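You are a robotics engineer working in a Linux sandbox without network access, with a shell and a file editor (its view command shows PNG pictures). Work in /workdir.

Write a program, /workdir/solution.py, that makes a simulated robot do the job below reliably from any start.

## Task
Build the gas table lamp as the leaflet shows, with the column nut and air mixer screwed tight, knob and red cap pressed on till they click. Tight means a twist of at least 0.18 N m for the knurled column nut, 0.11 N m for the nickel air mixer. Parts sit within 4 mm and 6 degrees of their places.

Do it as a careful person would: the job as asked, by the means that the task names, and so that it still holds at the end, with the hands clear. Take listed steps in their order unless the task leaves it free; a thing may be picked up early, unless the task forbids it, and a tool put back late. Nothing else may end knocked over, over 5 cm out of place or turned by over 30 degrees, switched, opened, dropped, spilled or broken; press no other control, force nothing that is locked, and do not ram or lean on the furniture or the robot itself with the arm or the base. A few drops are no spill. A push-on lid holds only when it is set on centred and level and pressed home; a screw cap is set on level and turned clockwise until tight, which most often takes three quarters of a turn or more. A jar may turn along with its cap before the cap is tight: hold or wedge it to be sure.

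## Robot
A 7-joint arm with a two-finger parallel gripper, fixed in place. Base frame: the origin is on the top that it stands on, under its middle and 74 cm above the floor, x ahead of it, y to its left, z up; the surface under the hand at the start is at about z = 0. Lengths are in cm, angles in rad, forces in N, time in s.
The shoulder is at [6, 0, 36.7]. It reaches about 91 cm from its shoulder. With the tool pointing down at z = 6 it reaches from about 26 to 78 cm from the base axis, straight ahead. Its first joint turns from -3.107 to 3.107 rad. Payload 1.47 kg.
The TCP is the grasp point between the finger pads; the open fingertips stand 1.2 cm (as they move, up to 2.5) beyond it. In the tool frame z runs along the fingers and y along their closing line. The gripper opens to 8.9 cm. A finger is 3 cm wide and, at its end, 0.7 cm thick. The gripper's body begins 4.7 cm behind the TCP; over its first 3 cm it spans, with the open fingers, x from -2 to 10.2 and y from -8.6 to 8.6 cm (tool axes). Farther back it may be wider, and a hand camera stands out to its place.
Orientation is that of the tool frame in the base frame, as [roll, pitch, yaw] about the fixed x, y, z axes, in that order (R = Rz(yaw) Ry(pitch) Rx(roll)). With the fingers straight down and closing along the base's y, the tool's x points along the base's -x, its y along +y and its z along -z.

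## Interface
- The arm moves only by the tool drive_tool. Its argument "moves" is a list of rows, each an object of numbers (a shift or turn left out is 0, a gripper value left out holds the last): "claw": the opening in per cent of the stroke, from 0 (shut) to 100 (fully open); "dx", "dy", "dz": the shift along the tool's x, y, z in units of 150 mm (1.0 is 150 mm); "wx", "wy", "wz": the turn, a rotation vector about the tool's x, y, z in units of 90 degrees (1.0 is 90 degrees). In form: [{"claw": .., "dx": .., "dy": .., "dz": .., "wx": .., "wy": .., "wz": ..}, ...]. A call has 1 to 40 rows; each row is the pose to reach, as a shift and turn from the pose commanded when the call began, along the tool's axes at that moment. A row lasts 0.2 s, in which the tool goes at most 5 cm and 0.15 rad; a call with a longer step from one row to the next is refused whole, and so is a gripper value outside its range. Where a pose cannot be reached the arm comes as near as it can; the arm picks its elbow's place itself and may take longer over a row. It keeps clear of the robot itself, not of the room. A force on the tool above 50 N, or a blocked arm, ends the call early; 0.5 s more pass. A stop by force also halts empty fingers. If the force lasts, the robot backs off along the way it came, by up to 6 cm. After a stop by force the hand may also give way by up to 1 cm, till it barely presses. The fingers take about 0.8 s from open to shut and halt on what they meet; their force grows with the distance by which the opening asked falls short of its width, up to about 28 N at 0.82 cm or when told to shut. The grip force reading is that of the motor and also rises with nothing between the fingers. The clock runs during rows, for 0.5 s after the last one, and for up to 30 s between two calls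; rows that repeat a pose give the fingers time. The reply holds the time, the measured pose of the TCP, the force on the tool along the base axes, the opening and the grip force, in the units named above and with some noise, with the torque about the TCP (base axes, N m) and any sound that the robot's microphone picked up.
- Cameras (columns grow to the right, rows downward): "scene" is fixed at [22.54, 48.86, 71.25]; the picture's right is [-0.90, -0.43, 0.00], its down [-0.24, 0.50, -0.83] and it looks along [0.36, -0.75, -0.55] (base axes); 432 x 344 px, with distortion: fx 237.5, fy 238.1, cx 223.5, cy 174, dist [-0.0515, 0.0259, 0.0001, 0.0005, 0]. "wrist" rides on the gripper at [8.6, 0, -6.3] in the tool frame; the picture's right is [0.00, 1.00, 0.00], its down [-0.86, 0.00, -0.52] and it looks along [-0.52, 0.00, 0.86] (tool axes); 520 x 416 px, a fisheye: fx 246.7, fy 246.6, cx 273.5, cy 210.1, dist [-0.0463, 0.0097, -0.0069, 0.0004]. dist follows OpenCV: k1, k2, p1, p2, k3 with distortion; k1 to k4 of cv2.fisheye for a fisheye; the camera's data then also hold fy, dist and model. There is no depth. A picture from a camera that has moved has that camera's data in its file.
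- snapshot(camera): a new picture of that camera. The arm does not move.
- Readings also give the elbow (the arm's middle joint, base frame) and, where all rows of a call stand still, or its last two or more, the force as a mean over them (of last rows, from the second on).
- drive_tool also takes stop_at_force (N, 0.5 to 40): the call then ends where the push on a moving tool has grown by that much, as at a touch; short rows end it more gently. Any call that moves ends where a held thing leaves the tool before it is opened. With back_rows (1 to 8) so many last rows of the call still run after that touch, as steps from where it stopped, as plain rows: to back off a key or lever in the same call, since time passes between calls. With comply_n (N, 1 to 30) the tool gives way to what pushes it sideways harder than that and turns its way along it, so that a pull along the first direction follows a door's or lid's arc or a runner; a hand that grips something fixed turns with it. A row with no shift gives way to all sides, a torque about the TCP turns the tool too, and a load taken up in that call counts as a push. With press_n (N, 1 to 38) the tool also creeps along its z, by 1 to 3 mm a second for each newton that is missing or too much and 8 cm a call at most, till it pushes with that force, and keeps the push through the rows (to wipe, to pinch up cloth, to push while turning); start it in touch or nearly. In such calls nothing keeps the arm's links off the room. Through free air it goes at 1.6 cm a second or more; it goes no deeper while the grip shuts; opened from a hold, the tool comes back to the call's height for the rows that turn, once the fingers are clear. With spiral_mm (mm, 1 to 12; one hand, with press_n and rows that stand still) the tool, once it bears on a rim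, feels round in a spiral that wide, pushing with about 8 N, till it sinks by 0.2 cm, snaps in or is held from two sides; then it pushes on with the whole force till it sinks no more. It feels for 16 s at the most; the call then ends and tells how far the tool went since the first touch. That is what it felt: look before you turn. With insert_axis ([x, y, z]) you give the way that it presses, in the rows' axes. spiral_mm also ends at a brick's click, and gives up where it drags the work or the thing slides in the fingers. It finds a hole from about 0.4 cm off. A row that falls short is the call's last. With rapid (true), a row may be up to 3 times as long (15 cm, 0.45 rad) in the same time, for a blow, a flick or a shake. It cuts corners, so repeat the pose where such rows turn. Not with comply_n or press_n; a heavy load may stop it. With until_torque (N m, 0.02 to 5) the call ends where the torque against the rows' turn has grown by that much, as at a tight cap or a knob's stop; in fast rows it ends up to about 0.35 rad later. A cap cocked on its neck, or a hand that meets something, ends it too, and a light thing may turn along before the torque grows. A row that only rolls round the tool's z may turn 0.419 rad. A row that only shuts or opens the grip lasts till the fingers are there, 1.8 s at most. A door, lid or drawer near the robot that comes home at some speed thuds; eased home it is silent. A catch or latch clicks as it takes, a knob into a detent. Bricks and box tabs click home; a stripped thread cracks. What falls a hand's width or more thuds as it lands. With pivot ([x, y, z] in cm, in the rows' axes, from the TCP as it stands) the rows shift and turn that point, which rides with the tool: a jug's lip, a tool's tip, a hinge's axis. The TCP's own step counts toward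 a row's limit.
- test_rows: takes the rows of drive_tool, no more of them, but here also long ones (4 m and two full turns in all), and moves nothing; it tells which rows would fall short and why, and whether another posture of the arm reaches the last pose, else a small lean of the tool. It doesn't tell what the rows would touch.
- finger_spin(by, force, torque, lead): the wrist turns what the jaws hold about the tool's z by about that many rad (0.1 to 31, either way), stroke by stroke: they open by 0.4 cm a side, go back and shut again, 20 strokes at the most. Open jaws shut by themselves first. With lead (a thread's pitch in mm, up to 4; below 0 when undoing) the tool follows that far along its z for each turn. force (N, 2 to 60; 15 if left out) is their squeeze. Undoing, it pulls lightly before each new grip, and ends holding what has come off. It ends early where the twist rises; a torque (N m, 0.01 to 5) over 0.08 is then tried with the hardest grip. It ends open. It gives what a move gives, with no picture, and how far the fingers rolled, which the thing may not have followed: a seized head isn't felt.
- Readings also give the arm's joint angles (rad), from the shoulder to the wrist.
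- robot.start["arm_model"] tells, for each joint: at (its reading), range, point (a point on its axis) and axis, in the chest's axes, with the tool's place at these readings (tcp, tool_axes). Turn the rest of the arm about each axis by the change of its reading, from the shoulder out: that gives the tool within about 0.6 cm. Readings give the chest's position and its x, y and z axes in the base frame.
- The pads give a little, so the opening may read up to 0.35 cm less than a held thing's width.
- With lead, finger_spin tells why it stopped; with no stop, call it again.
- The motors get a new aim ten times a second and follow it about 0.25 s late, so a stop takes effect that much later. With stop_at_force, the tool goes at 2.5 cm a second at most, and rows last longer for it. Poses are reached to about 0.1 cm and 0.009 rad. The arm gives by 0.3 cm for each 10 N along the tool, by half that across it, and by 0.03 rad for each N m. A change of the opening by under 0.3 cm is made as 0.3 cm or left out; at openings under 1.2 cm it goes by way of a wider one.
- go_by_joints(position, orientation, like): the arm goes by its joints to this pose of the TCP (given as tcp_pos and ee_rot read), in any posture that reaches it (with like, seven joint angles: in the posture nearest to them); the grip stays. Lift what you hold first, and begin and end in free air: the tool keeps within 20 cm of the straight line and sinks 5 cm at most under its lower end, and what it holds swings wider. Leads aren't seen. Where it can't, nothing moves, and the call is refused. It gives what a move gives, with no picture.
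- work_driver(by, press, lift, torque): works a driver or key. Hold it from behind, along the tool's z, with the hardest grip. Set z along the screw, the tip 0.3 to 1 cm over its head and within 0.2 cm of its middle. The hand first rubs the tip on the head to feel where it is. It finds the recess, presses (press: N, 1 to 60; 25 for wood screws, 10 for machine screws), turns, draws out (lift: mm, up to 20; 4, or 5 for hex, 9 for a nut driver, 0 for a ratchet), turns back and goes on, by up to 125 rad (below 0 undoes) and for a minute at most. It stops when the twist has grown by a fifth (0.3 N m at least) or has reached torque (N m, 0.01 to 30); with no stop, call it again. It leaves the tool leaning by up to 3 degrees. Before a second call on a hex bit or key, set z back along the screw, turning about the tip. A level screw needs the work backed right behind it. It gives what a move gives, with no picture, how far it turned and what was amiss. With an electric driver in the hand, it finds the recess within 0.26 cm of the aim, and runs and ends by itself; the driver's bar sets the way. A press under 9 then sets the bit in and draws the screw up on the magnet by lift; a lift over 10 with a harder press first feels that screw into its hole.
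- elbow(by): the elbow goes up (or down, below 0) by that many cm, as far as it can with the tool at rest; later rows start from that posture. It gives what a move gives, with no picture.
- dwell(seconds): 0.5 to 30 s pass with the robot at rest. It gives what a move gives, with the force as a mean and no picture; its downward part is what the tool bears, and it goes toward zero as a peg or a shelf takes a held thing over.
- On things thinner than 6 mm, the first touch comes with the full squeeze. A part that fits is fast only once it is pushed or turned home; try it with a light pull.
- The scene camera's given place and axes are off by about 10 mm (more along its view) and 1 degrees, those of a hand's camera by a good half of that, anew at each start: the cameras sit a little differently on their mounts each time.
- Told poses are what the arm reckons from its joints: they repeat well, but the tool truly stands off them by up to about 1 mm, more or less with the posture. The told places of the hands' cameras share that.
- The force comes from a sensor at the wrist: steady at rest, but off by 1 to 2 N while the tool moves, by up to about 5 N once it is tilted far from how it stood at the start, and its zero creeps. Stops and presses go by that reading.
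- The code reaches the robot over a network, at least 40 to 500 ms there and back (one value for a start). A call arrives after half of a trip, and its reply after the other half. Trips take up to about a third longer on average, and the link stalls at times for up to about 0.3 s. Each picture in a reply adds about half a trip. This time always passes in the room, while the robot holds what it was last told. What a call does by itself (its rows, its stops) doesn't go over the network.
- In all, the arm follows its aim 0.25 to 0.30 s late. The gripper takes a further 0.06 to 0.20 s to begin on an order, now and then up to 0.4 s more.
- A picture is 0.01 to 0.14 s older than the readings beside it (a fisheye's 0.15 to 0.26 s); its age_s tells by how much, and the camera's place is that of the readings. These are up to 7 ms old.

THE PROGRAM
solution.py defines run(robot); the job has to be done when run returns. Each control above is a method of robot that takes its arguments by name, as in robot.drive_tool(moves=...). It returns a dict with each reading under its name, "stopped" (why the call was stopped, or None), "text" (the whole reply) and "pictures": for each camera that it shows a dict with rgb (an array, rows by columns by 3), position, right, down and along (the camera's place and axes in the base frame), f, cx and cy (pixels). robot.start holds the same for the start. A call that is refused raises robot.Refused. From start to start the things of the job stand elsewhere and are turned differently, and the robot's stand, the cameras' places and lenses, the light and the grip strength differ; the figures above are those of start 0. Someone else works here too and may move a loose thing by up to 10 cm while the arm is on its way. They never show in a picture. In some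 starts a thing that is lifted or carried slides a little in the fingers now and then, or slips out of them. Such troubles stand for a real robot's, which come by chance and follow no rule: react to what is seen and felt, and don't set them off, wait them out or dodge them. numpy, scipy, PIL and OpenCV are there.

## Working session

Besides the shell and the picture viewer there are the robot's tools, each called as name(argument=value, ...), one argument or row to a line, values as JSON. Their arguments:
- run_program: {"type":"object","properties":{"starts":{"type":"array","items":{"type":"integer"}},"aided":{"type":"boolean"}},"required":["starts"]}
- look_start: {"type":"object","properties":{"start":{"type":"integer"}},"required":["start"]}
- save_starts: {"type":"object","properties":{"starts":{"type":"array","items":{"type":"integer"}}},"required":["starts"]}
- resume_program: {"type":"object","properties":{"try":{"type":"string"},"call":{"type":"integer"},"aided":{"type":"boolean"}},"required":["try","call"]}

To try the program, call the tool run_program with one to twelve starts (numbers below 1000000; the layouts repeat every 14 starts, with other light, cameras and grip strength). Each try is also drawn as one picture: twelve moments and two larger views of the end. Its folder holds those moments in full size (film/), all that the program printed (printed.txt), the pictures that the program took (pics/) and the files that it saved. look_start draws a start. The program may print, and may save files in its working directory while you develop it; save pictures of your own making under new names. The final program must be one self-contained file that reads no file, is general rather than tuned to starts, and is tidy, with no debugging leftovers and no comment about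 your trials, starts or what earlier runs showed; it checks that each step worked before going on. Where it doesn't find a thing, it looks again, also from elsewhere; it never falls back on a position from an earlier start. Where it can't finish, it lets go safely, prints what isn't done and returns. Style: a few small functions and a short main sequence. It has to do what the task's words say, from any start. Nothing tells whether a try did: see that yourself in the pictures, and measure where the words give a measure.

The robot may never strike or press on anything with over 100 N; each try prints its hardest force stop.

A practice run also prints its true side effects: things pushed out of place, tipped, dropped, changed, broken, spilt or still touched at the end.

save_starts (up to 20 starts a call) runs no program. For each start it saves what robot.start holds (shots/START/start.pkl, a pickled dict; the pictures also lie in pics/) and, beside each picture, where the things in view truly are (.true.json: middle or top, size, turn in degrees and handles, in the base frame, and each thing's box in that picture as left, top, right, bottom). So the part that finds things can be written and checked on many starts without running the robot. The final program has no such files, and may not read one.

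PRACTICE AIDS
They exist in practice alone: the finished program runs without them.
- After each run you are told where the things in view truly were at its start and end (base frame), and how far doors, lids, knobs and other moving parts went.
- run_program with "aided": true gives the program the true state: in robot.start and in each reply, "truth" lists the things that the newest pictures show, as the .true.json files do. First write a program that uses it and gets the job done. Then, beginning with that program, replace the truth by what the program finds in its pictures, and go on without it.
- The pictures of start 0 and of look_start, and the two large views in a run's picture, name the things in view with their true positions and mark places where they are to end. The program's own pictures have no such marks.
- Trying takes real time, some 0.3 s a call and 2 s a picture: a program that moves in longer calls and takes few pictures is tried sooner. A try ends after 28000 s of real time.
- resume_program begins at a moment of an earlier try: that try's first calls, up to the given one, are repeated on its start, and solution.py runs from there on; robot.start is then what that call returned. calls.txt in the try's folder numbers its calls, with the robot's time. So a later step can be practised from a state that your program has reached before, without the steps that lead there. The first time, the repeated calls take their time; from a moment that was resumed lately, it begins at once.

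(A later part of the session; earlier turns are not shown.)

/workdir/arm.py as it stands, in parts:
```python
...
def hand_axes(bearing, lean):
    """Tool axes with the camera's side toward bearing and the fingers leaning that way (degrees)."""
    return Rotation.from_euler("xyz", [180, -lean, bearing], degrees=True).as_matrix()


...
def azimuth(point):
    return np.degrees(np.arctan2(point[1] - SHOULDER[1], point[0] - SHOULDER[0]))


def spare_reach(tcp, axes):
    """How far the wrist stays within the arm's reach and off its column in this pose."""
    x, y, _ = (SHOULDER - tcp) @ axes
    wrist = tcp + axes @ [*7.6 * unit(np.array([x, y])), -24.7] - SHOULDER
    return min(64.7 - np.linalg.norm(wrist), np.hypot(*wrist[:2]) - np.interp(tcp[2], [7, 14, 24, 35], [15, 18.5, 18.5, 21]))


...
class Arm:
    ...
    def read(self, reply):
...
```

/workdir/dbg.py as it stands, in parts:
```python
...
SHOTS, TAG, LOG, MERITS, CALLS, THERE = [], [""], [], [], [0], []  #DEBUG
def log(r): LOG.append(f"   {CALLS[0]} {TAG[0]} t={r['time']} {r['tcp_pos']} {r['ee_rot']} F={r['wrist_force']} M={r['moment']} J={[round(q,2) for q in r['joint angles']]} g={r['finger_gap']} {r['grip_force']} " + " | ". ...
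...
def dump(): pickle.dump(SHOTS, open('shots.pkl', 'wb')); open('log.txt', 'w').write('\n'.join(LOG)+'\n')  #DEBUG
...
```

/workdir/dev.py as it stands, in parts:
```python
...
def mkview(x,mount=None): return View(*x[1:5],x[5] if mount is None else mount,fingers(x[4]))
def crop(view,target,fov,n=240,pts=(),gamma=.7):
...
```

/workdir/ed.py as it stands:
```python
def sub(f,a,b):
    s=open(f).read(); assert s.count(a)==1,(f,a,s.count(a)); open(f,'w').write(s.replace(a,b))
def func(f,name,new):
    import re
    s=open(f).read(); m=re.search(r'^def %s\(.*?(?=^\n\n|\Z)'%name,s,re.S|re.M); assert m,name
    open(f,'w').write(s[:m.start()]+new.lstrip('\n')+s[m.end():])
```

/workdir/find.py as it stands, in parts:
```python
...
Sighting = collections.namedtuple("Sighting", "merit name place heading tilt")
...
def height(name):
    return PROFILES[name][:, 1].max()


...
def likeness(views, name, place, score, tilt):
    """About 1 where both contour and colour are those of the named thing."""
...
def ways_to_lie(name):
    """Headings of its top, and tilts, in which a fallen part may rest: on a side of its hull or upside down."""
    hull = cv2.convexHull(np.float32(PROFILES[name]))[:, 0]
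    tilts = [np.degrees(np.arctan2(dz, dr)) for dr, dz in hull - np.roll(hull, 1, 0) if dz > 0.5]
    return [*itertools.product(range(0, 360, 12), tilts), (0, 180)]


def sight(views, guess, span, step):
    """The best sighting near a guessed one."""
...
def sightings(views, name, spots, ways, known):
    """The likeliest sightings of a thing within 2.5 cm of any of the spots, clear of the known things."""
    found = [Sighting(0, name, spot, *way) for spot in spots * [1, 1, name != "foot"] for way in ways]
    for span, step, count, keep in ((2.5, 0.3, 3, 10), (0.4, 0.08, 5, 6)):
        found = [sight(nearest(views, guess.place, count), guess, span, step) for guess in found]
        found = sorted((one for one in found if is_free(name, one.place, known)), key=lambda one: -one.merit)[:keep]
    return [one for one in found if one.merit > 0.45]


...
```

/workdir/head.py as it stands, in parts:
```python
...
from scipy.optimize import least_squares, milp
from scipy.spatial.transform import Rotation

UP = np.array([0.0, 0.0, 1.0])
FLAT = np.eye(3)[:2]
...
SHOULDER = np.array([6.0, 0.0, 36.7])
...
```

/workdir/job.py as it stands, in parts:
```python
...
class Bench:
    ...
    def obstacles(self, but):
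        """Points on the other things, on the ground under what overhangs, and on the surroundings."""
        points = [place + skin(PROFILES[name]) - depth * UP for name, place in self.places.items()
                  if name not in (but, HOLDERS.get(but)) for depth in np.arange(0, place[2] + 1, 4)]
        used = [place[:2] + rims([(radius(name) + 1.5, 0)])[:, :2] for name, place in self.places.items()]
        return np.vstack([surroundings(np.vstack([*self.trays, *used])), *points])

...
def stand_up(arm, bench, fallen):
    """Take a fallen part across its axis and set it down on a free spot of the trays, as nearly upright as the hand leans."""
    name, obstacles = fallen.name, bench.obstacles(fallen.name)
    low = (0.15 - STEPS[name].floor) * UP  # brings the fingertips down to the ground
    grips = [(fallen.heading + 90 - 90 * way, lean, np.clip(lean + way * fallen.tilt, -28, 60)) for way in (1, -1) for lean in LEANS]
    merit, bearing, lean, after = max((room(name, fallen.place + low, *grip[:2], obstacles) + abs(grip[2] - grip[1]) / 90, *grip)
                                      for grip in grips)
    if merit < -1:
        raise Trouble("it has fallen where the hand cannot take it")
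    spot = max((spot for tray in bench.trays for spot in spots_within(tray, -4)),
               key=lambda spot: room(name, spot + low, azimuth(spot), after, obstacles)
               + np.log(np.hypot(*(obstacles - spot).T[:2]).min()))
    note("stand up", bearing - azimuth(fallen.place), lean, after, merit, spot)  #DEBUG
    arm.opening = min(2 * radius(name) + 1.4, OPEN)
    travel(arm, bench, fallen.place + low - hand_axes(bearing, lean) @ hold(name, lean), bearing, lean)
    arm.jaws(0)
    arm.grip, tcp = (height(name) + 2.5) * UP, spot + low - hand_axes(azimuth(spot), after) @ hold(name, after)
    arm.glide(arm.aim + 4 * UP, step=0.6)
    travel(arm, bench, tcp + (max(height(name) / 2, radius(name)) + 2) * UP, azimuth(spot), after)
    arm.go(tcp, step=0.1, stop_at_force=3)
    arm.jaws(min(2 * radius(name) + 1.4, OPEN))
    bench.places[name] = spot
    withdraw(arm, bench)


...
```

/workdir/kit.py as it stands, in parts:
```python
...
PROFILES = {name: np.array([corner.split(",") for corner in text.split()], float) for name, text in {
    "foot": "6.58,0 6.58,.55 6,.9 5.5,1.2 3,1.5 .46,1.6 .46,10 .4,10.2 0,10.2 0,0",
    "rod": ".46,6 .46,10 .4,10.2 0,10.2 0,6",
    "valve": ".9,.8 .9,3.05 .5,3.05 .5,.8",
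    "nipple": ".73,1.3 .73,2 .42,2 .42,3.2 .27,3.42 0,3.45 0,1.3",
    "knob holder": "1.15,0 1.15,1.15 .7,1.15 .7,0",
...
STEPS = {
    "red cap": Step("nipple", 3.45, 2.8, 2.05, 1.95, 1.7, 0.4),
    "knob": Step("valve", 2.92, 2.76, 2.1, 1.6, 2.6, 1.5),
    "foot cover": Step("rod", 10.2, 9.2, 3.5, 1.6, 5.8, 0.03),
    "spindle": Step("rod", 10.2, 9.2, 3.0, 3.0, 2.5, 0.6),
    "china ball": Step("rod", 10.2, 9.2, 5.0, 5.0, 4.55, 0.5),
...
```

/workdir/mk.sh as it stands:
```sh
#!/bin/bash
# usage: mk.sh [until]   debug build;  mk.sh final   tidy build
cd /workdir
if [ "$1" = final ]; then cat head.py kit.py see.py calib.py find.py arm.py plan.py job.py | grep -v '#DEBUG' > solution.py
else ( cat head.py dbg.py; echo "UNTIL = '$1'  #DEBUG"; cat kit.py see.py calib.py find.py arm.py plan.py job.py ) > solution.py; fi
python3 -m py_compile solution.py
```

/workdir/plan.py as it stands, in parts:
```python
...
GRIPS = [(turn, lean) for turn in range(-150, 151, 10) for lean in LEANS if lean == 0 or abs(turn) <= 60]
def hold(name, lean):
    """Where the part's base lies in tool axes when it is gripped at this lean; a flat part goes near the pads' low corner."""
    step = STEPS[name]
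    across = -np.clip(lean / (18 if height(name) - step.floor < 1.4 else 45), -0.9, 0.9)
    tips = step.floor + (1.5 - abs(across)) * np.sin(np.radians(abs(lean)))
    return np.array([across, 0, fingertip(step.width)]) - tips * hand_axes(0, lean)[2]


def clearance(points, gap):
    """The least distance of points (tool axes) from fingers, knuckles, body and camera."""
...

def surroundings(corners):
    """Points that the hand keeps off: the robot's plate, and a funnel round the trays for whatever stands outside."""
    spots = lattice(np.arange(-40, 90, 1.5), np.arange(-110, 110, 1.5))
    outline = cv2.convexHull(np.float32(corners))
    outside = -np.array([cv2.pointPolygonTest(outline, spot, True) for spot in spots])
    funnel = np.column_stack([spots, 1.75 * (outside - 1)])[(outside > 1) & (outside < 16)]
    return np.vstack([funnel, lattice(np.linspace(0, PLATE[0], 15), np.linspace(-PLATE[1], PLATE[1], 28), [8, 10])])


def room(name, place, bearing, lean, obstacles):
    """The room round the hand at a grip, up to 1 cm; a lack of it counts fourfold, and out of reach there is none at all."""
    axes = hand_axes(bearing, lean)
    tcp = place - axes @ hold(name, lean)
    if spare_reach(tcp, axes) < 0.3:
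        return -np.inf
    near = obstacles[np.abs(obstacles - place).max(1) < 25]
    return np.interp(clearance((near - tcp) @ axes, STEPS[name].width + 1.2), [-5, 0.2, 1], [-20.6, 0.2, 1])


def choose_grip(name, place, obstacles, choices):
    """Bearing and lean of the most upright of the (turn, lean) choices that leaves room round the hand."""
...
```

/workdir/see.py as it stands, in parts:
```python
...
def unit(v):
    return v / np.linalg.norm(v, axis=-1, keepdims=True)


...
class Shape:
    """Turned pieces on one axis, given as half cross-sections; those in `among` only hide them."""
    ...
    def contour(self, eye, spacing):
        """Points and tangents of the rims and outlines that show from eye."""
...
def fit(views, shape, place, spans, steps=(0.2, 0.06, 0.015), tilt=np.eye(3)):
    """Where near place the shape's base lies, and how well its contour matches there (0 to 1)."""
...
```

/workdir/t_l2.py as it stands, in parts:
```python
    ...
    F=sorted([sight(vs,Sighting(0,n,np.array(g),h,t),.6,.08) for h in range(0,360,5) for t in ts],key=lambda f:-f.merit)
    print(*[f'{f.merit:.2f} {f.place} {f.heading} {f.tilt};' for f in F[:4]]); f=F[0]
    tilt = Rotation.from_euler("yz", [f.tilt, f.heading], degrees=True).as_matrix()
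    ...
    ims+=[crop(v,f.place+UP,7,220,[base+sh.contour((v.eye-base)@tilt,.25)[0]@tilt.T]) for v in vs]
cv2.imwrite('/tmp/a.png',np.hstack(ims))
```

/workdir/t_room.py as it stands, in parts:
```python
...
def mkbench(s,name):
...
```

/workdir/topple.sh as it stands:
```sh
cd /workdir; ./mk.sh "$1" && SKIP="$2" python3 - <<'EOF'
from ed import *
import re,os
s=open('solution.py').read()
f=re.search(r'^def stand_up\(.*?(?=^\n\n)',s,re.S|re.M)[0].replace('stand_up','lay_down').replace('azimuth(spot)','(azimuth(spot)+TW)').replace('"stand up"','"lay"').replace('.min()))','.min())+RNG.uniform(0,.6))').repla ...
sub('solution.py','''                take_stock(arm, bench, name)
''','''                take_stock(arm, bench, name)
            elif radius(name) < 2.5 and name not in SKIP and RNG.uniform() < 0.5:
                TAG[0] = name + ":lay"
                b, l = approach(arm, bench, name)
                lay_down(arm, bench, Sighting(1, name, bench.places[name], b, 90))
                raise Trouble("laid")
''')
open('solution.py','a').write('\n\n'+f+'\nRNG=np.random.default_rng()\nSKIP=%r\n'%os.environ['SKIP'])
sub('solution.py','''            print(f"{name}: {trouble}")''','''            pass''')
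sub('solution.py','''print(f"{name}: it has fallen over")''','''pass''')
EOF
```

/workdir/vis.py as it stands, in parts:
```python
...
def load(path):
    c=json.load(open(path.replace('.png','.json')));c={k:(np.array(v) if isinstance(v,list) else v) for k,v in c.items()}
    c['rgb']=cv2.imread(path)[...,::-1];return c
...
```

```bash
cd /workdir && ./mk.sh final && cat > t_sp.py <<'EOF'
exec(open('dev.py').read()); exec(open('find.py').read().replace('merit > 0.45','merit > 0'))
ims=[]
for s,g in ((1,(25.2,-64.8)),(4,(24.7,-48.8)),(12,(25.0,-54.1))):
    S=[x for x in pickle.load(open(f'runs/041_start{s}/shots.pkl','rb')) if x[0]=='spindle:stock']
    vs=[mkview(x) for x in S[:3]]; n='spindle'
    print(len(S),[ (t['centre'],t['tilt'],t['yaw']) for t in S[0][7] if 'spindle' in t['name']])
    F=sorted([sight(vs,Sighting(0,n,np.r_[g,.9],h,t),.6,.08) for h in range(0,360,6) for t in (88,90,92)],key=lambda f:-f.merit)
    print(*[f'{f.merit:.2f} {f.place} {f.heading} {f.tilt};' for f in F[:3]]); f=F[0]
    tilt = Rotation.from_euler("yz", [f.tilt, f.heading], degrees=True).as_matrix()
    base = f.place-np.r_[height(n) / 2 * tilt[:2, 2], np.min(PROFILES[n] @ tilt[2, ::2])]; sh=Shape([PROFILES[n]])
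    print([round(float(fit([v],sh,base,.05*FLAT,(.05,),tilt)[1]),2) for v in vs],[round(float(likeness([v],n,base,0,tilt)),2) for v in vs])
    ims+=[np.hstack([crop(v,f.place+UP,7,200,p) for v in vs for p in ([],[base+sh.contour((v.eye-base)@tilt,.25)[0]@tilt.T])])]
print(set(t for _,t in ways_to_lie('spindle')))
cv2.imwrite('/tmp/a.png',np.vstack(ims))
EOF
python3 t_sp.py
```

```text
72 [([25.2, -64.8, 2.2], 93, 114.0)]
-0.02 [ 25.2 -64.8   0.9] 42 92; -0.03 [ 25.2 -64.8   0.9] 222 88; -0.04 [ 25.2 -64.8   0.9] 36 92;
[0.27, 0.15, 0.3] [-0.66, -0.55, -0.49]
72 [([24.7, -48.8, 2.2], 93, 125.0)]
0.07 [ 24.775 -48.875   0.9  ] 36 92; 0.06 [ 24.775 -48.8     0.9  ] 42 92; 0.04 [ 24.775 -48.8     0.9  ] 42 90;
[0.24, 0.15, 0.3] [-0.62, -0.4, -0.37]
72 [([25.0, -54.1, 2.2], 93, 111.0)]
-0.12 [ 25.  -54.1   0.9] 24 88; -0.12 [ 25.075 -54.1     0.9  ] 204 90; -0.12 [ 25.075 -54.1     0.9  ] 204 88;
[0.24, 0.08, 0.31] [-0.75, -0.55, -0.55]
{np.float32(91.43209), 180, np.float32(93.433624)}
```

View /tmp/a.png

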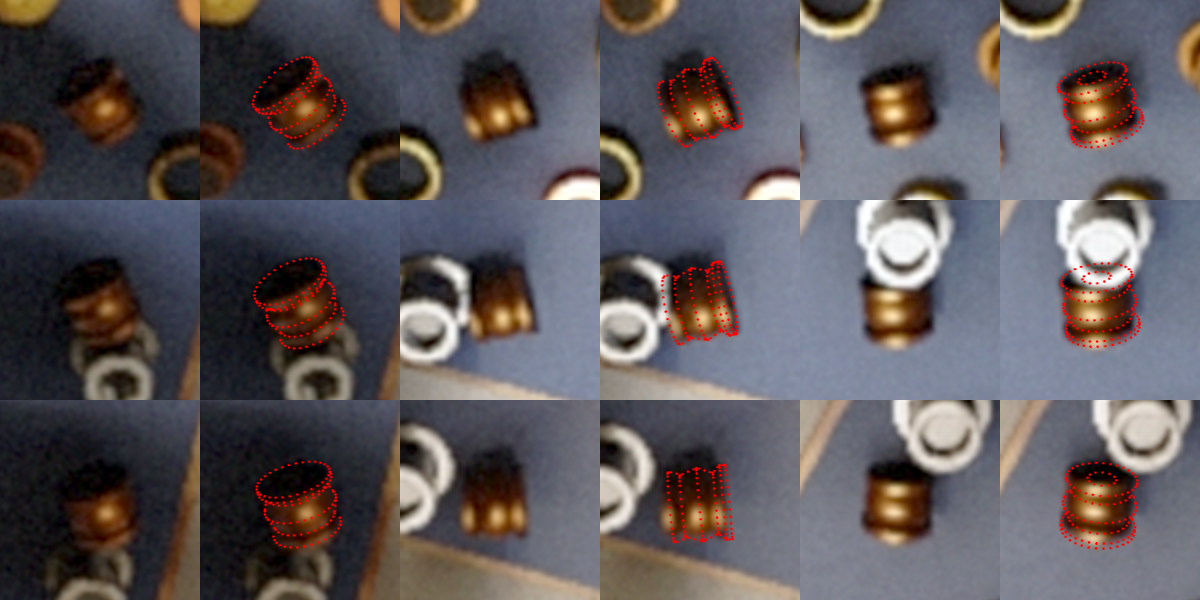

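```bash
cd /workdir && cat > t_grips.py <<'EOF'
__name__='x'; exec(open('t_room.py').read())
out={}
for s in range(14):
    for name in STEPS:
        b=mkbench(s,name); be,le=choose_grip(name,b.places[name],b.obstacles(name),GRIPS); r=float(LOG[-1].split()[-1])
        step=STEPS[name]; axis=b.places[step.onto]*[1,1,0]
        turns = range(-50, 51, 10) if le < 22 else (-90, -70, 70, 90)
        b2,_=choose_grip(name,axis+step.rest*UP,b.obstacles(name),[(t,le) for t in turns])
        out[s,name]=(round(be-azimuth(b.places[name])),le,r,round(b2-azimuth(axis)),float(LOG[-1].split()[-1]))
pickle.dump(out,open(sys.argv[1],'wb'))
EOF
time python3 t_grips.py /tmp/g0.pkl
mkdir -p old/041 && cp head.py kit.py see.py calib.py find.py arm.py plan.py job.py old/041/
python3 - <<'EOF'
from ed import *
sub('head.py','from scipy.spatial.transform','from scipy.spatial.distance import cdist\nfrom scipy.spatial.transform')
sub('arm.py','''def spare_reach(tcp, axes):
    """How far the wrist stays within the arm's reach and off its column in this pose."""
    x, y, _ = (SHOULDER - tcp) @ axes
    wrist = tcp + axes @ [*7.6 * unit(np.array([x, y])), -24.7] - SHOULDER
''','''def wrist_place(tcp, axes):
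    x, y, _ = (SHOULDER - tcp) @ axes
    return tcp + axes @ [*7.6 * unit(np.array([x, y])), -24.7]


def spare_reach(tcp, axes):
    """How far the wrist stays within the arm's reach and off its column in this pose."""
    wrist = wrist_place(tcp, axes) - SHOULDER
''')
sub('plan.py','''def surroundings(corners):''','''def forearm_clearance(points, wrist):
    """The least distance of points from wrist and forearm, with the elbow up."""
    elbow = (wrist + SHOULDER) / 2 + np.sqrt(32.5 ** 2 - np.sum((wrist - SHOULDER) ** 2) / 4) * UP
    return cdist(np.linspace(wrist, elbow, 8), points).min() - 6


def surroundings(corners):''')
func('plan.py','room','''def room(name, place, bearing, lean, obstacles):
    """The room round hand and forearm at a grip, up to 1 cm; a lack of it counts fourfold, and out of reach there is none."""
    axes = hand_axes(bearing, lean)
    tcp = place - axes @ hold(name, lean)
    if spare_reach(tcp, axes) < 0.3:
        return -np.inf
    near = np.vstack([points[np.abs(points - place).max(1) < 25] for points in obstacles])
    least = min(clearance((near - tcp) @ axes, STEPS[name].width + 1.2), forearm_clearance(obstacles[0], wrist_place(tcp, axes)))
    return np.interp(least, [-5, 0.2, 1], [-20.6, 0.2, 1])
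''')
sub('job.py','''"""Points on the other things, on the ground under what overhangs, and on the surroundings."""''','''"""Points on the other things and under what overhangs; and points on the surroundings."""''')
sub('job.py','''return np.vstack([surroundings(np.vstack([*self.trays, *used])), *points])''','''return np.vstack(points), surroundings(np.vstack([*self.trays, *used]))''')
sub('job.py','''np.log(np.hypot(*(obstacles - spot).T[:2]).min())''','''np.log(np.hypot(*(np.vstack(obstacles) - spot).T[:2]).min())''')
sub('find.py','one.merit > 0.45','one.merit > (0.33 if one.tilt else 0.45)')
EOF
sed -n 28,62p plan.py; time python3 t_grips.py /tmp/g1.pkl; python3 -c "
import pickle
a,b=[pickle.load(open(f'/tmp/g{i}.pkl','rb')) for i in (0,1)]
for k in a:
    if a[k]!=b[k]: print(k,a[k],b[k])
print([(k,v) for k,v in b.items() if min(v[2],v[4])<.3])
print([(k,v[1]) for k,v in b.items() if v[1]])
"
```

```text
    """The least distance of points from wrist and forearm, with the elbow up."""
    elbow = (wrist + SHOULDER) / 2 + np.sqrt(32.5 ** 2 - np.sum((wrist - SHOULDER) ** 2) / 4) * UP
    return cdist(np.linspace(wrist, elbow, 8), points).min() - 6


def surroundings(corners):
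    """Points that the hand keeps off: the robot's plate, and a funnel round the trays for whatever stands outside."""
    spots = lattice(np.arange(-40, 90, 1.5), np.arange(-110, 110, 1.5))
    outline = cv2.convexHull(np.float32(corners))
    outside = -np.array([cv2.pointPolygonTest(outline, spot, True) for spot in spots])
    funnel = np.column_stack([spots, 1.75 * (outside - 1)])[(outside > 1) & (outside < 16)]
    return np.vstack([funnel, lattice(np.linspace(0, PLATE[0], 15), np.linspace(-PLATE[1], PLATE[1], 28), [8, 10])])


def room(name, place, bearing, lean, obstacles):
    """The room round hand and forearm at a grip, up to 1 cm; a lack of it counts fourfold, and out of reach there is none."""
    axes = hand_axes(bearing, lean)
    tcp = place - axes @ hold(name, lean)
    if spare_reach(tcp, axes) < 0.3:
        return -np.inf
    near = np.vstack([points[np.abs(points - place).max(1) < 25] for points in obstacles])
    least = min(clearance((near - tcp) @ axes, STEPS[name].width + 1.2), forearm_clearance(obstacles[0], wrist_place(tcp, axes)))
    return np.interp(least, [-5, 0.2, 1], [-20.6, 0.2, 1])


def choose_grip(name, place, obstacles, choices):
    """Bearing and lean of the most upright of the (turn, lean) choices that leaves room round the hand."""
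    merit, turn, lean = max((room(name, place, azimuth(place) + turn, lean, obstacles)
                             - abs(lean) / 60 - 0.4 * (lean != 0) - abs(turn) / 900, turn, lean) for turn, lean in choices)
    if merit == -np.inf:
        raise Trouble("it is out of reach")
    note("grip", float(turn), lean, "room", room(name, place, azimuth(place) + turn, lean, obstacles))  #DEBUG
    return azimuth(place) + turn, lean
[((0, 'foot cover'), (0, 0, 1.0, 0, 0.01)), ((1, 'foot cover'), (0, 0, 1.0, 0, 0.01)), ((2, 'foot cover'), (0, 0, 1.0, 0, 0.01)), ((3, 'foot cover'), (0, 0, 1.0, 0, 0.01)), ((4, 'red cap'), (40, 0, 1.0, 0, -1.76)), ((4, 'foot cover'), (0, 0, 1.0, 0, 0.01)), ((5, 'foot cover'), (0, 0, 1.0, 0, 0.01)), ((6, 'foot cover'), (0, 0, 1.0, 0, 0.01)), ((7, 'foot cover'), (0, 0, 1.0, 0, 0.01)), ((8, 'foot cover'), (0, 0, 1.0, 0, 0.01)), ((9, 'foot cover'), (0, 0, 1.0, 0, 0.01)), ((10, 'foot cover'), (0, 0, 1.0, 0, 0.01)), ((11, 'foot cover'), (0, 0, 1.0, 0, 0.01)), ((12, 'foot cover'), (0, 0, 1.0, 0, 0.01)), ((13, 'foot cover'), (0, 0, 1.0, 0, 0.01))]
[((0, 'red cap'), 12), ((0, 'knob'), 8), ((0, 'mixing tube'), 28), ((0, 'mantle'), 20), ((0, 'shade carrier'), -12), ((1, 'red cap'), 16), ((1, 'knob'), 12), ((1, 'mixing tube'), 36), ((1, 'mantle'), 24), ((1, 'shade carrier'), -12), ((1, 'chimney'), 4), ((2, 'red cap'), 16), ((2, 'knob'), 12), ((2, 'mixing tube'), 36), ((2, 'mantle'), 24), ((2, 'shade carrier'), -12), ((2, 'chimney'), 4), ((3, 'red cap'), 12), ((3, 'knob'), 8), ((3, 'mixing tube'), 32), ((3, 'mantle'), 20), ((3, 'shade carrier'), -12), ((3, 'chimney'), 4), ((4, 'mixing tube'), 12), ((4, 'mantle'), 8), ((4, 'shade carrier'), -16), ((5, 'red cap'), 16), ((5, 'knob'), 12), ((5, 'mixing tube'), 36), ((5, 'mantle'), 24), ((5, 'shade carrier'), -12),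 ((5, 'chimney'), 4), ((6, 'red cap'), 12), ((6, 'knob'), 12), ((6, 'mixing tube'), 24), ((6, 'mantle'), 20), ((6, 'shade carrier'), -12), ((7, 'red cap'), 16), ((7, 'knob'), 12), ((7, 'mixing tube'), 36), ((7, 'mantle'), 24), ((7, 'shade carrier'), -12), ((7, 'chimney'), 4), ((8, 'red cap'), 16), ((8, 'knob'), 12), ((8, 'mixing tube'), 36), ((8, 'mantle'), 24), ((8, 'shade carrier'), -12), ((8, 'chimney'), 4), ((9, 'red cap'), 12), ((9, 'knob'), 8), ((9, 'mixing tube'), 24), ((9, 'mantle'), 16), ((9, 'shade carrier'), -20), ((10, 'red cap'), 16), ((10, 'knob'), 12), ((10, 'mixing tube'), 36), ((10, 'mantle'), 24), ((10, 'shade carrier'), -12), ((10, 'chimney'), 4), ((11, 'red cap'), 16), ((11, 'knob'), 12), ((11, 'mixing tube'), 36), ((11, 'mantle'), 24), ((11, 'shade carrier'), -12), ((11, 'chimney'), 4), ((12, 'red cap'), 16), ((12, 'knob'), 12), ((12, 'mixing tube'), 36), ((12, 'mantle'), 24), ((12, 'shade carrier'), -8), ((12, 'chimney'), 4), ((13, 'red cap'), 16), ((13, 'knob'), 12), ((13, 'mixing tube'), 36), ((13, 'mantle'), 24), ((13, 'shade carrier'), -12), ((13, 'chimney'), 4)]
real	3m23.564s
user	3m7.324s
sys	0m16.011s

real	4m0.233s
user	3m41.163s
sys	0m17.639s
```

```bash
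cd /workdir && ./mk.sh
```

```text
(no output)
```

run_program(
  starts=[87,89,65,68],
  aided=true,
)

```text
start 87: the program ran to its end; ended at 1344 s after 558 calls; force stops 0; side effects: none; picture: runs/042_start87/film.png
truly, at the start (base frame, cm): table lamp foot middle [34.4, -38.5, 5.1], turned -82.0 degrees; brass foot cover middle [19.8, -21.5, 1.6], turned -93.0 degrees; bronze spindle middle [20.5, -53.1, 1.9], turned -93.0 degrees; blue china ball middle [34.1, -61.1, 2.4], turned -93.0 degrees; copper collar middle [20.1, -59.7, 1.4], turned -93.0 degrees; air shutter ring middle [27.1, -60.1, 1.7], turned -93.0 degrees; blued mixing tube middle [40.4, -74.0, 3.3], turned -93.0 degrees; pierced gallery middle [29.8, -22.1, 1.8], turned -93.0 degrees; bronze burner head middle [26.7, -66.7, 1.9], turned -93.0 degrees; white lamp mantle middle [33.4, -73.7, 3.4], turned -93.0 degrees; shade carrier middle [23.0, -7.4, 1.5], turned -93.0 degrees; glass chimney middle [41.7, -62.9, 5.9], turned -93.0 degrees; green glass shade middle [38.2, -8.3, 4.3], turned -93.0 degrees; nickel shade crown middle [39.8, -22.7, 1.5], turned -93.0 degrees; copper smoke cowl middle [37.9, -54.1, 2.5], turned -93.0 degrees; knurled column nut middle [19.7, -66.3, 2.2], turned -93.0 degrees
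truly, at the end (base frame, cm): table lamp foot middle [34.4, -38.5, 5.1], turned -82.0 degrees; shade carrier middle [34.3, -37.1, 15.6], turned -103.0 degrees; glass chimney middle [34.4, -37.1, 20.1], turned -86.0 degrees; green glass shade middle [34.4, -37.1, 18.7], turned -131.0 degrees; nickel shade crown middle [34.4, -37.1, 21.8], turned -122.0 degrees; copper smoke cowl middle [34.4, -37.1, 25.9], turned -86.0 degrees; black gas knob middle [35.1, -43.3, 3.2], turned -100.0 degrees; gas table lamp leaflet middle [57.8, -38.0, 13.3], turned -88.0 degrees
spindle: it slipped out of the fingers
smoke cowl: it slipped out of the fingers

start 89: the program ran to its end; ended at 1360 s after 506 calls; force stops 0; side effects: none; picture: runs/042_start89/film.png
truly, at the start (base frame, cm): table lamp foot middle [31.1, -38.9, 5.1], turned -85.0 degrees; brass foot cover middle [21.3, -22.3, 1.6], turned -88.0 degrees; bronze spindle middle [21.3, -54.0, 1.9], turned -90.0 degrees; blue china ball middle [35.4, -61.2, 2.4], turned -90.0 degrees; copper collar middle [21.3, -60.6, 1.4], turned -90.0 degrees; air shutter ring middle [28.3, -60.6, 1.7], turned -90.0 degrees; blued mixing tube middle [42.3, -73.8, 3.3], turned -90.0 degrees; pierced gallery middle [31.3, -21.9, 1.8], turned -88.0 degrees; bronze burner head middle [28.3, -67.2, 1.9], turned -90.0 degrees; white lamp mantle middle [35.3, -73.8, 3.4], turned -90.0 degrees; shade carrier middle [23.2, -7.9, 1.5], turned -88.0 degrees; glass chimney middle [43.0, -62.6, 5.9], turned -90.0 degrees; green glass shade middle [38.4, -7.4, 4.3], turned -88.0 degrees; nickel shade crown middle [41.3, -21.6, 1.5], turned -88.0 degrees; copper smoke cowl middle [38.8, -54.0, 2.5], turned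 -90.0 degrees; nickel air mixer middle [28.3, -54.0, 2.3], turned -90.0 degrees
truly, at the end (base frame, cm): table lamp foot middle [31.1, -38.8, 5.1], turned -85.0 degrees; brass foot cover middle [31.0, -37.4, 2.3], turned -91.0 degrees; blue china ball middle [31.0, -37.4, 6.5], turned 27.0 degrees; white lamp mantle middle [31.1, -37.5, 19.1], turned -98.0 degrees; shade carrier middle [31.1, -37.4, 15.6], turned -119.0 degrees; glass chimney middle [31.1, -37.5, 20.1], turned -86.0 degrees; green glass shade middle [31.1, -37.4, 18.7], turned -131.0 degrees; nickel shade crown middle [31.1, -37.5, 21.8], turned -103.0 degrees; copper smoke cowl middle [31.1, -37.5, 25.9], turned -88.0 degrees; black gas knob middle [31.6, -43.6, 3.2], turned -62.0 degrees; gas table lamp leaflet middle [58.3, -38.6, 13.3], turned -90.0 degrees

start 65: the program ran to its end; ended at 1230 s after 503 calls; force stops 0; side effects: none; picture: runs/042_start65/film.png
truly, at the start (base frame, cm): table lamp foot middle [25.8, -40.0, 5.1], turned -93.0 degrees; brass foot cover middle [16.8, -22.8, 1.6], turned -90.0 degrees; bronze spindle middle [16.3, -54.0, 1.9], turned -90.0 degrees; blue china ball middle [30.4, -61.2, 2.4], turned -90.0 degrees; copper collar middle [16.3, -60.6, 1.4], turned -90.0 degrees; air shutter ring middle [23.3, -60.6, 1.7], turned -90.0 degrees; blued mixing tube middle [37.3, -73.8, 3.3], turned -90.0 degrees; pierced gallery middle [26.8, -22.8, 1.8], turned -90.0 degrees; bronze burner head middle [23.3, -67.2, 1.9], turned -90.0 degrees; white lamp mantle middle [30.3, -73.8, 3.4], turned -90.0 degrees; shade carrier middle [19.2, -8.5, 1.5], turned -90.0 degrees; glass chimney middle [38.0, -62.6, 5.9], turned -90.0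 degrees; green glass shade middle [34.4, -8.5, 4.3], turned -90.0 degrees; nickel shade crown middle [36.8, -22.8, 1.5], turned -90.0 degrees; copper smoke cowl middle [33.8, -54.0, 2.5], turned -90.0 degrees; knurled column nut middle [16.3, -67.2, 2.2], turned -90.0 degrees
truly, at the end (base frame, cm): table lamp foot middle [25.7, -39.9, 5.1], turned -94.0 degrees; brass foot cover middle [25.8, -38.5, 2.3], turned -88.0 degrees; white lamp mantle middle [25.8, -38.6, 19.1], turned -71.0 degrees; shade carrier middle [25.9, -38.6, 15.6], turned -130.0 degrees; glass chimney middle [25.9, -38.6, 20.1], turned -90.0 degrees; green glass shade middle [25.9, -38.7, 18.7], turned -136.0 degrees; nickel shade crown middle [25.9, -38.7, 21.8], turned -116.0 degrees; copper smoke cowl middle [25.9, -38.7, 25.9], turned -90.0 degrees; black gas knob middle [25.4, -44.7, 3.2], turned -76.0 degrees; gas table lamp leaflet middle [52.6, -40.5, 13.3], turned -89.0 degrees

start 68: the program ran to its end; ended at 1389 s after 558 calls; force stops 0; side effects: none; picture: runs/042_start68/film.png
truly, at the start (base frame, cm): table lamp foot middle [32.4, -39.2, 5.1], turned -93.0 degrees; brass foot cover middle [20.7, -23.8, 1.6], turned -91.0 degrees; bronze spindle middle [21.3, -54.0, 1.9], turned -90.0 degrees; blue china ball middle [35.4, -61.2, 2.4], turned -90.0 degrees; copper collar middle [21.3, -60.6, 1.4], turned -90.0 degrees; air shutter ring middle [28.3, -60.6, 1.7], turned -90.0 degrees; blued mixing tube middle [42.3, -73.8, 3.3], turned -90.0 degrees; pierced gallery middle [30.7, -23.9, 1.8], turned -91.0 degrees; bronze burner head middle [28.3, -67.2, 1.9], turned -90.0 degrees; white lamp mantle middle [35.3, -73.8, 3.4], turned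 -90.0 degrees; shade carrier middle [23.3, -9.5, 1.5], turned -91.0 degrees; glass chimney middle [43.0, -62.6, 5.9], turned -90.0 degrees; green glass shade middle [38.5, -9.7, 4.3], turned -91.0 degrees; nickel shade crown middle [40.7, -24.1, 1.5], turned -91.0 degrees; copper smoke cowl middle [38.8, -54.0, 2.5], turned -90.0 degrees; knurled column nut middle [21.3, -67.2, 2.2], turned -90.0 degrees
truly, at the end (base frame, cm): table lamp foot middle [32.4, -39.1, 5.1], turned -93.0 degrees; brass foot cover middle [32.5, -37.7, 2.3], turned -89.0 degrees; blue china ball middle [32.5, -37.7, 6.5], turned 24.0 degrees; white lamp mantle middle [32.5, -37.7, 19.1], turned -71.0 degrees; shade carrier middle [32.5, -37.8, 15.6], turned -127.0 degrees; glass chimney middle [32.5, -37.7, 20.1], turned -85.0 degrees; green glass shade middle [32.6, -37.7, 18.7], turned -129.0 degrees; nickel shade crown middle [32.6, -37.7, 21.8], turned -101.0 degrees; copper smoke cowl middle [32.6, -37.8, 25.9], turned -86.0 degrees; black gas knob middle [32.2, -43.9, 3.2], turned -61.0 degrees; gas table lamp leaflet middle [57.1, -40.3, 13.3], turned -90.0 degrees
```

```bash
cd /workdir && python3 sm.py 042 | tr -d "'" | cut -c1-260 | head -40; grep -h '^\*' runs/042_start87/log.txt | grep 'spindle:\|cowl:' | cut -c1-170 | head -60
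```

```text
== 042_start65 * 26 [ 7.73 0.32 -5.46 -0.44 -0.42 1.52] 19 [(0.7, mixing tube), (0.89, mantle), (0.9, shade)]
   chimney rest [-0.11, -0.19, -0.07]
   spin [(nut, 19, 12.2, ), (nut, 19, 12.05, S), (mix, 18, 13.97, ), (mix, 6, 13.95, S)] press [17.2, 17.7]
== 042_start68 * 26 [ 8.53 0.04 -7.12 -0.43 -0.42 1.52] 19 [(0.96, red cap), (0.97, column nut), (0.97, mixing tube)]
   ball rest [-0.03, 0.04, 2.6]; 396 mantle doubt 0.08; 415 mantle search {mantle:  ([ 35.31, -73.83, 0.9 ])} [(mantle,  ([ 38.67, -68.36, 0.9 ]), 1.14, 0, 0)]; 176 china ball:put OFF [-0.02, 0.01, -0.04, 3.0]
   spin [(nut, 19, 12.01, ), (nut, 19, 11.86, ), (nut, 0, 12.06, S), (mix, 19, 13.79, ), (mix, 6, 13.91, S)] press [15.9, 18.1]
== 042_start87 * 26 [ 8.64 0.49 -6.66 -0.44 -0.43 1.52] 19 [(0.87, shade), (0.92, gallery), (0.93, red cap)]
   cap rest [0.02, -0.05, -0.24]; 143 spindle TROUBLE it slipped out of the fingers; 152 spindle search {spindle:  ([ 20.53, -53.11, 0.9 ])} [(spindle,  ([ 20.55, -53.12, 0.9 ]), 0.88, 0, 0)]; 525 cowl TROUBLE it slipped out of the fingers; 533 cowl search {sm
   spin [(nut, 19, 12.08, ), (nut, 18, 11.77, S), (mix, 19, 13.85, ), (mix, 6, 13.91, S)] press [21.5, 16.3]
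== 042_start89 * 28 [ 8.25 0.1 -6.37 -0.43 -0.43 1.53] 19 [(0.7, mixing tube), (0.85, gallery), (0.88, knob)]
   
   spin [(nut, 19, 11.98, ), (nut, 18, 11.68, S), (mix, 19, 13.96, ), (mix, 6, 13.9, S)] press [16.4, 16.5]
* 133 spindle:pick grip 0.00 0 room 1.00
* 139 spindle:pick there spindle 1.36 spindle 1.36 collar 0.90 air mixer 1.12 spindle 0.72
* 142 spindle:pick gap 2.47 grip [-0.02  0.01  3.13]
* 143 spindle:gripped OFF [-0.02  0.03  3.63] 0 [20.5, -53.1, 1.9]
* 143 spindle:gripped TROUBLE it slipped out of the fingers
* 152 spindle:stock search {'spindle': array([ 20.53, -53.11,   0.9 ])} [('spindle', array([ 20.55, -53.12,   0.9 ]), 0.88, 0, 0)]
* 152 spindle:pick grip 0.00 0 room 1.00
* 157 spindle:pick there spindle 1.34 spindle 1.34 collar 0.88 air mixer 1.12 spindle 0.70
* 160 spindle:pick gap 2.47 grip [-0.05 -0.04  3.13]
* 161 spindle:put grip 0.00 0 room 0.59
* 166 spindle:put whole [ 34.3  -37.12   0.  ] 0.63 [0.71, 0.64]
* 166 spindle:put mate [ 34.31 -37.18   0.  ]
* 171 spindle:lower down [ 34.27 -37.13   7.33] [-0.1  0.2  0.7]
* 173 spindle:lower down [ 34.26 -37.12   7.29] [0.4 0.  0.1]
* 175 spindle:lower down [ 34.26 -37.13   2.96] [0.  0.3 1.1]
* 176 spindle:lower rest [-0.05  0.04 -0.04]
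* 179 spindle:check over seat -0.03 0.85 0 [([3.0, 5.0], 0)]
* 515 smoke cowl:pick grip 0.00 0 room 1.00
* 520 smoke cowl:pick there smoke cowl 0.90 smoke cowl 0.90 smoke cowl 0.90
* 523 smoke cowl:pick gap 1.35 grip [-0.03  0.01  4.56]
* 524 smoke cowl:put grip 0.00 0 room 1.00
* 525 smoke cowl:put OFF [ 0.28  0.47 25.88] 0 [37.8, -54.5, 2.5]
* 525 smoke cowl:put TROUBLE it slipped out of the fingers
* 533 smoke cowl:stock search {'smoke cowl': array([ 37.88, -54.04,   0.9 ])} [('smoke cowl', array([ 37.97, -54.61,   0.9 ]), 0.95, 0, 0)]
* 533 smoke cowl:pick grip 0.00 0 room 1.00
* 538 smoke cowl:pick there smoke cowl 0.90 smoke cowl 0.90 smoke cowl 1.03
* 541 smoke cowl:pick gap 1.35 grip [ 0.   -0.01  4.59]
* 542 smoke cowl:put grip 0.00 0 room 1.00
* 546 smoke cowl:put OFF [ 0.01 -0.03  0.3 ] 0 [34.4, -37.1, 28.4]
* 547 smoke cowl:put whole [ 34.44 -37.11   0.  ] 0.41 [0.47, 0.37]
* 547 smoke cowl:put mate [ 34.41 -37.08  -0.  ]
* 548 smoke cowl:lower OFF [-0.01 -0.    0.26] 0 [34.4, -37.1, 27.0]
* 549 smoke cowl:lower OFF [0.   0.01 0.29] 1 [34.5, -37.2, 25.9]
* 549 smoke cowl:lower down [ 34.51 -37.19  24.59] [0.7 0.4 1.3]
* 550 smoke cowl:lower OFF [0.02 0.01 0.29] 1 [34.5, -37.2, 25.9]
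* 551 smoke cowl:lower OFF [ 0.03 -0.01  0.29] 1 [34.6, -37.3, 25.9]
* 551 smoke cowl:lower down [ 34.58 -37.28  24.59] [0.8 0.4 1.4]
* 552 smoke cowl:lower OFF [ 0.03 -0.02  0.29] 1 [34.6, -37.3, 25.9]
* 552 smoke cowl:lower rest [ 0.16 -0.2   0.29]
* 555 smoke cowl:check over seat -0.07 0.75 0 [([24.3, 27.5], 0)]
```

```bash
cd /workdir && bash topple.sh "" "knob spindle red cap" && sed -i 's/RNG.uniform() < 0.5/RNG.uniform() < (1 if "cowl" in name else 0.5)/' solution.py
```

```text
(no output)
```

run_program(
  starts=[9,1,4,12],
  aided=true,
)

```text
start 9: the program ran to its end; ended at 2017 s after 672 calls; force stops 1, the hardest at 50 N; side effects: none; picture: runs/043_start9/film.png
truly, at the start (base frame, cm): table lamp foot middle [25.8, -40.0, 5.1], turned -93.0 degrees; brass foot cover middle [16.8, -22.8, 1.6], turned -90.0 degrees; bronze spindle middle [16.3, -54.0, 1.9], turned -90.0 degrees; blue china ball middle [30.4, -61.2, 2.4], turned -90.0 degrees; copper collar middle [16.3, -60.6, 1.4], turned -90.0 degrees; air shutter ring middle [23.3, -60.6, 1.7], turned -90.0 degrees; blued mixing tube middle [37.3, -73.8, 3.3], turned -90.0 degrees; pierced gallery middle [26.8, -22.8, 1.8], turned -90.0 degrees; bronze burner head middle [23.3, -67.2, 1.9], turned -90.0 degrees; white lamp mantle middle [30.3, -73.8, 3.4], turned -90.0 degrees; shade carrier middle [19.2, -8.5, 1.5], turned -90.0 degrees; glass chimney middle [38.0, -62.6, 5.9], turned -90.0 degrees; green glass shade middle [34.4, -8.5, 4.3], turned -90.0 degrees; nickel shade crown middle [36.8, -22.8, 1.5], turned -90.0 degrees; copper smoke cowl middle [33.8, -54.0, 2.5], turned -90.0 degrees; knurled column nut middle [16.3, -67.2, 2.2], turned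 -90.0 degrees
truly, at the end (base frame, cm): table lamp foot middle [25.8, -39.9, 5.1], turned -94.0 degrees; brass foot cover middle [25.8, -38.6, 2.3], turned -89.0 degrees; bronze spindle middle [25.9, -38.6, 4.0], turned -74.0 degrees; blue china ball middle [25.9, -38.5, 6.5], turned 114.0 degrees; copper collar middle [25.9, -38.5, 8.5], turned -73.0 degrees; air shutter ring middle [25.9, -38.5, 11.8], turned -79.0 degrees; blued mixing tube middle [25.9, -38.5, 14.8], turned 84.0 degrees; pierced gallery middle [25.9, -38.5, 15.5], turned -69.0 degrees; bronze burner head middle [13.6, -38.4, 1.0], turned 121.0 degrees; white lamp mantle middle [15.2, -41.6, 1.3], turned 77.0 degrees; shade carrier middle [19.2, -8.5, 1.5], turned -90.0 degrees; glass chimney middle [39.3, -51.5, 2.2], turned 21.0 degrees; green glass shade middle [34.4, -8.5, 4.3], turned -90.0 degrees; nickel shade crown middle [36.8, -22.8, 1.5], turned -90.0 degrees; copper smoke cowl middle [32.2, -47.9, 1.5], turned 49.0 degrees; knurled column nut middle [25.8, -38.5, 10.3], turned 77.0 degrees
Stopped: the burner head could not be fitted. Not done: burner head, mantle, shade carrier, chimney, shade, shade crown, smoke cowl.

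start 1: the program ran to its end; ended at 1384 s after 470 calls; force stops 1, the hardest at 50 N; side effects: none; picture: runs/043_start1/film.png
truly, at the start (base frame, cm): table lamp foot middle [33.4, -39.5, 5.1], turned -97.0 degrees; brass foot cover middle [20.6, -21.7, 1.6], turned -90.0 degrees; bronze spindle middle [20.8, -54.7, 1.9], turned -89.0 degrees; blue china ball middle [35.1, -61.5, 2.4], turned -89.0 degrees; copper collar middle [21.0, -61.3, 1.4], turned -89.0 degrees; air shutter ring middle [28.0, -61.1, 1.7], turned -89.0 degrees; blued mixing tube middle [42.3, -74.0, 3.3], turned -89.0 degrees; pierced gallery middle [30.6, -21.8, 1.8], turned -90.0 degrees; bronze burner head middle [28.1, -67.7, 1.9], turned -89.0 degrees; white lamp mantle middle [35.3, -74.1, 3.4], turned -89.0 degrees; shade carrier middle [23.1, -7.4, 1.5], turned -90.0 degrees; glass chimney middle [42.7, -62.8, 5.9], turned -89.0 degrees; green glass shade middle [38.3, -7.5, 4.3], turned -90.0 degrees; nickel shade crown middle [40.6, -21.8, 1.5], turned -90.0 degrees; copper smoke cowl middle [38.3, -54.3, 2.5], turned -89.0 degrees; knurled column nut middle [21.1, -67.9, 2.2], turned -89.0 degrees
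truly, at the end (base frame, cm): table lamp foot middle [33.4, -39.4, 5.1], turned -97.0 degrees; brass foot cover middle [33.5, -38.0, 2.3], turned -87.0 degrees; bronze spindle middle [33.5, -38.0, 4.0], turned -68.0 degrees; blue china ball middle [33.5, -38.0, 6.5], turned 32.0 degrees; copper collar middle [33.5, -38.0, 8.5], turned -59.0 degrees; air shutter ring middle [33.5, -38.0, 11.8], turned -73.0 degrees; blued mixing tube middle [46.1, -74.0, 1.2], turned -50.0 degrees; pierced gallery middle [30.6, -21.8, 1.8], turned -90.0 degrees; bronze burner head middle [-1.7, -42.0, 1.2], turned -77.0 degrees; white lamp mantle middle [4.1, -40.3, 1.3], turned 116.0 degrees; shade carrier middle [23.1, -7.4, 1.5], turned -90.0 degrees; glass chimney middle [21.7, -37.1, 2.2], turned 78.0 degrees; green glass shade middle [38.3, -7.5, 4.3], turned -90.0 degrees; nickel shade crown middle [40.6, -21.8, 1.5], turned -90.0 degrees; copper smoke cowl middle [26.5, -34.2, 1.5], turned -142.0 degrees; knurled column nut middle [33.5, -38.0, 10.3], turned -73.0 degrees
Stopped: the mixing tube could not be fitted. Not done: mixing tube, gallery, burner head, mantle, shade carrier, chimney, shade, shade crown, smoke cowl.

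start 4: the program ran to its end; ended at 2193 s after 754 calls; force stops 1, the hardest at 50 N; side effects: none; picture: runs/043_start4/film.png
truly, at the start (base frame, cm): table lamp foot middle [33.7, -33.4, 5.1], turned -85.0 degrees; brass foot cover middle [20.4, -18.6, 1.6], turned -90.0 degrees; bronze spindle middle [20.1, -47.9, 1.9], turned -88.0 degrees; blue china ball middle [34.4, -54.8, 2.4], turned -88.0 degrees; copper collar middle [20.3, -54.5, 1.4], turned -88.0 degrees; air shutter ring middle [27.3, -54.4, 1.7], turned -88.0 degrees; blued mixing tube middle [41.6, -67.2, 3.3], turned -88.0 degrees; pierced gallery middle [30.4, -18.5, 1.8], turned -90.0 degrees; bronze burner head middle [27.4, -60.9, 1.9], turned -88.0 degrees; white lamp mantle middle [34.6, -67.4, 3.4], turned -88.0 degrees; shade carrier middle [22.7, -4.3, 1.5], turned -90.0 degrees; glass chimney middle [42.0, -56.0, 5.9], turned -88.0 degrees; green glass shade middle [37.9, -4.2, 4.3], turned -90.0 degrees; nickel shade crown middle [40.4, -18.5, 1.5], turned -90.0 degrees; copper smoke cowl middle [37.6, -47.5, 2.5], turned -88.0 degrees; knurled column nut middle [20.4, -61.1, 2.2], turned -88.0 degrees
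truly, at the end (base frame, cm): table lamp foot middle [33.7, -33.4, 5.1], turned -85.0 degrees; white lamp mantle middle [33.7, -32.0, 19.1], turned -101.0 degrees; shade carrier middle [33.5, -32.0, 15.6], turned -84.0 degrees; glass chimney middle [33.6, -31.9, 20.1], turned -80.0 degrees; green glass shade middle [33.6, -31.9, 18.7], turned -131.0 degrees; nickel shade crown middle [33.6, -31.9, 21.8], turned -71.0 degrees; copper smoke cowl middle [33.6, -31.9, 25.9], turned 52.0 degrees; black gas knob middle [34.1, -38.2, 3.2], turned -114.0 degrees; gas table lamp leaflet middle [57.7, -34.0, 13.3], turned -91.0 degrees

start 12: the program ran to its end; ended at 1721 s after 532 calls; force stops 0; side effects: none; picture: runs/043_start12/film.png
truly, at the start (base frame, cm): table lamp foot middle [32.4, -39.2, 5.1], turned -93.0 degrees; brass foot cover middle [20.7, -23.8, 1.6], turned -91.0 degrees; bronze spindle middle [21.3, -54.0, 1.9], turned -90.0 degrees; blue china ball middle [35.4, -61.2, 2.4], turned -90.0 degrees; copper collar middle [21.3, -60.6, 1.4], turned -90.0 degrees; air shutter ring middle [28.3, -60.6, 1.7], turned -90.0 degrees; blued mixing tube middle [42.3, -73.8, 3.3], turned -90.0 degrees; pierced gallery middle [30.7, -23.9, 1.8], turned -91.0 degrees; bronze burner head middle [28.3, -67.2, 1.9], turned -90.0 degrees; white lamp mantle middle [35.3, -73.8, 3.4], turned -90.0 degrees; shade carrier middle [23.3, -9.5, 1.5], turned -91.0 degrees; glass chimney middle [43.0, -62.6, 5.9], turned -90.0 degrees; green glass shade middle [38.5, -9.7, 4.3], turned -91.0 degrees; nickel shade crown middle [40.7, -24.1, 1.5], turned -91.0 degrees; copper smoke cowl middle [38.8, -54.0, 2.5], turned -90.0 degrees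; knurled column nut middle [21.3, -67.2, 2.2], turned -90.0 degrees
truly, at the end (base frame, cm): table lamp foot middle [32.4, -39.1, 5.1], turned -93.0 degrees; brass foot cover middle [32.5, -37.7, 2.3], turned -90.0 degrees; bronze spindle middle [32.5, -37.7, 4.0], turned -70.0 degrees; blue china ball middle [32.5, -37.7, 6.5], turned 42.0 degrees; copper collar middle [32.5, -37.8, 8.5], turned 160.0 degrees; air shutter ring middle [25.2, -55.1, 2.4], turned -171.0 degrees; blued mixing tube middle [42.3, -73.8, 3.3], turned -90.0 degrees; pierced gallery middle [30.7, -23.9, 1.8], turned -91.0 degrees; bronze burner head middle [28.3, -67.2, 1.9], turned -90.0 degrees; white lamp mantle middle [35.3, -73.8, 3.4], turned -90.0 degrees; shade carrier middle [23.3, -9.5, 1.5], turned -91.0 degrees; glass chimney middle [43.0, -62.6, 5.9], turned -90.0 degrees; green glass shade middle [38.5, -9.7, 4.3], turned -91.0 degrees; nickel shade crown middle [40.7, -24.1, 1.5], turned -91.0 degrees; copper smoke cowl middle [38.8, -54.0, 2.5], turned -90.0 degrees; knurled column nut middle [32.5, -37.7, 10.3], turned -75.0 degrees
Stopped: the shutter ring could not be fitted. Not done: shutter ring, mixing tube, gallery, burner head, mantle, shade carrier, chimney, shade, shade crown, smoke cowl.
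```

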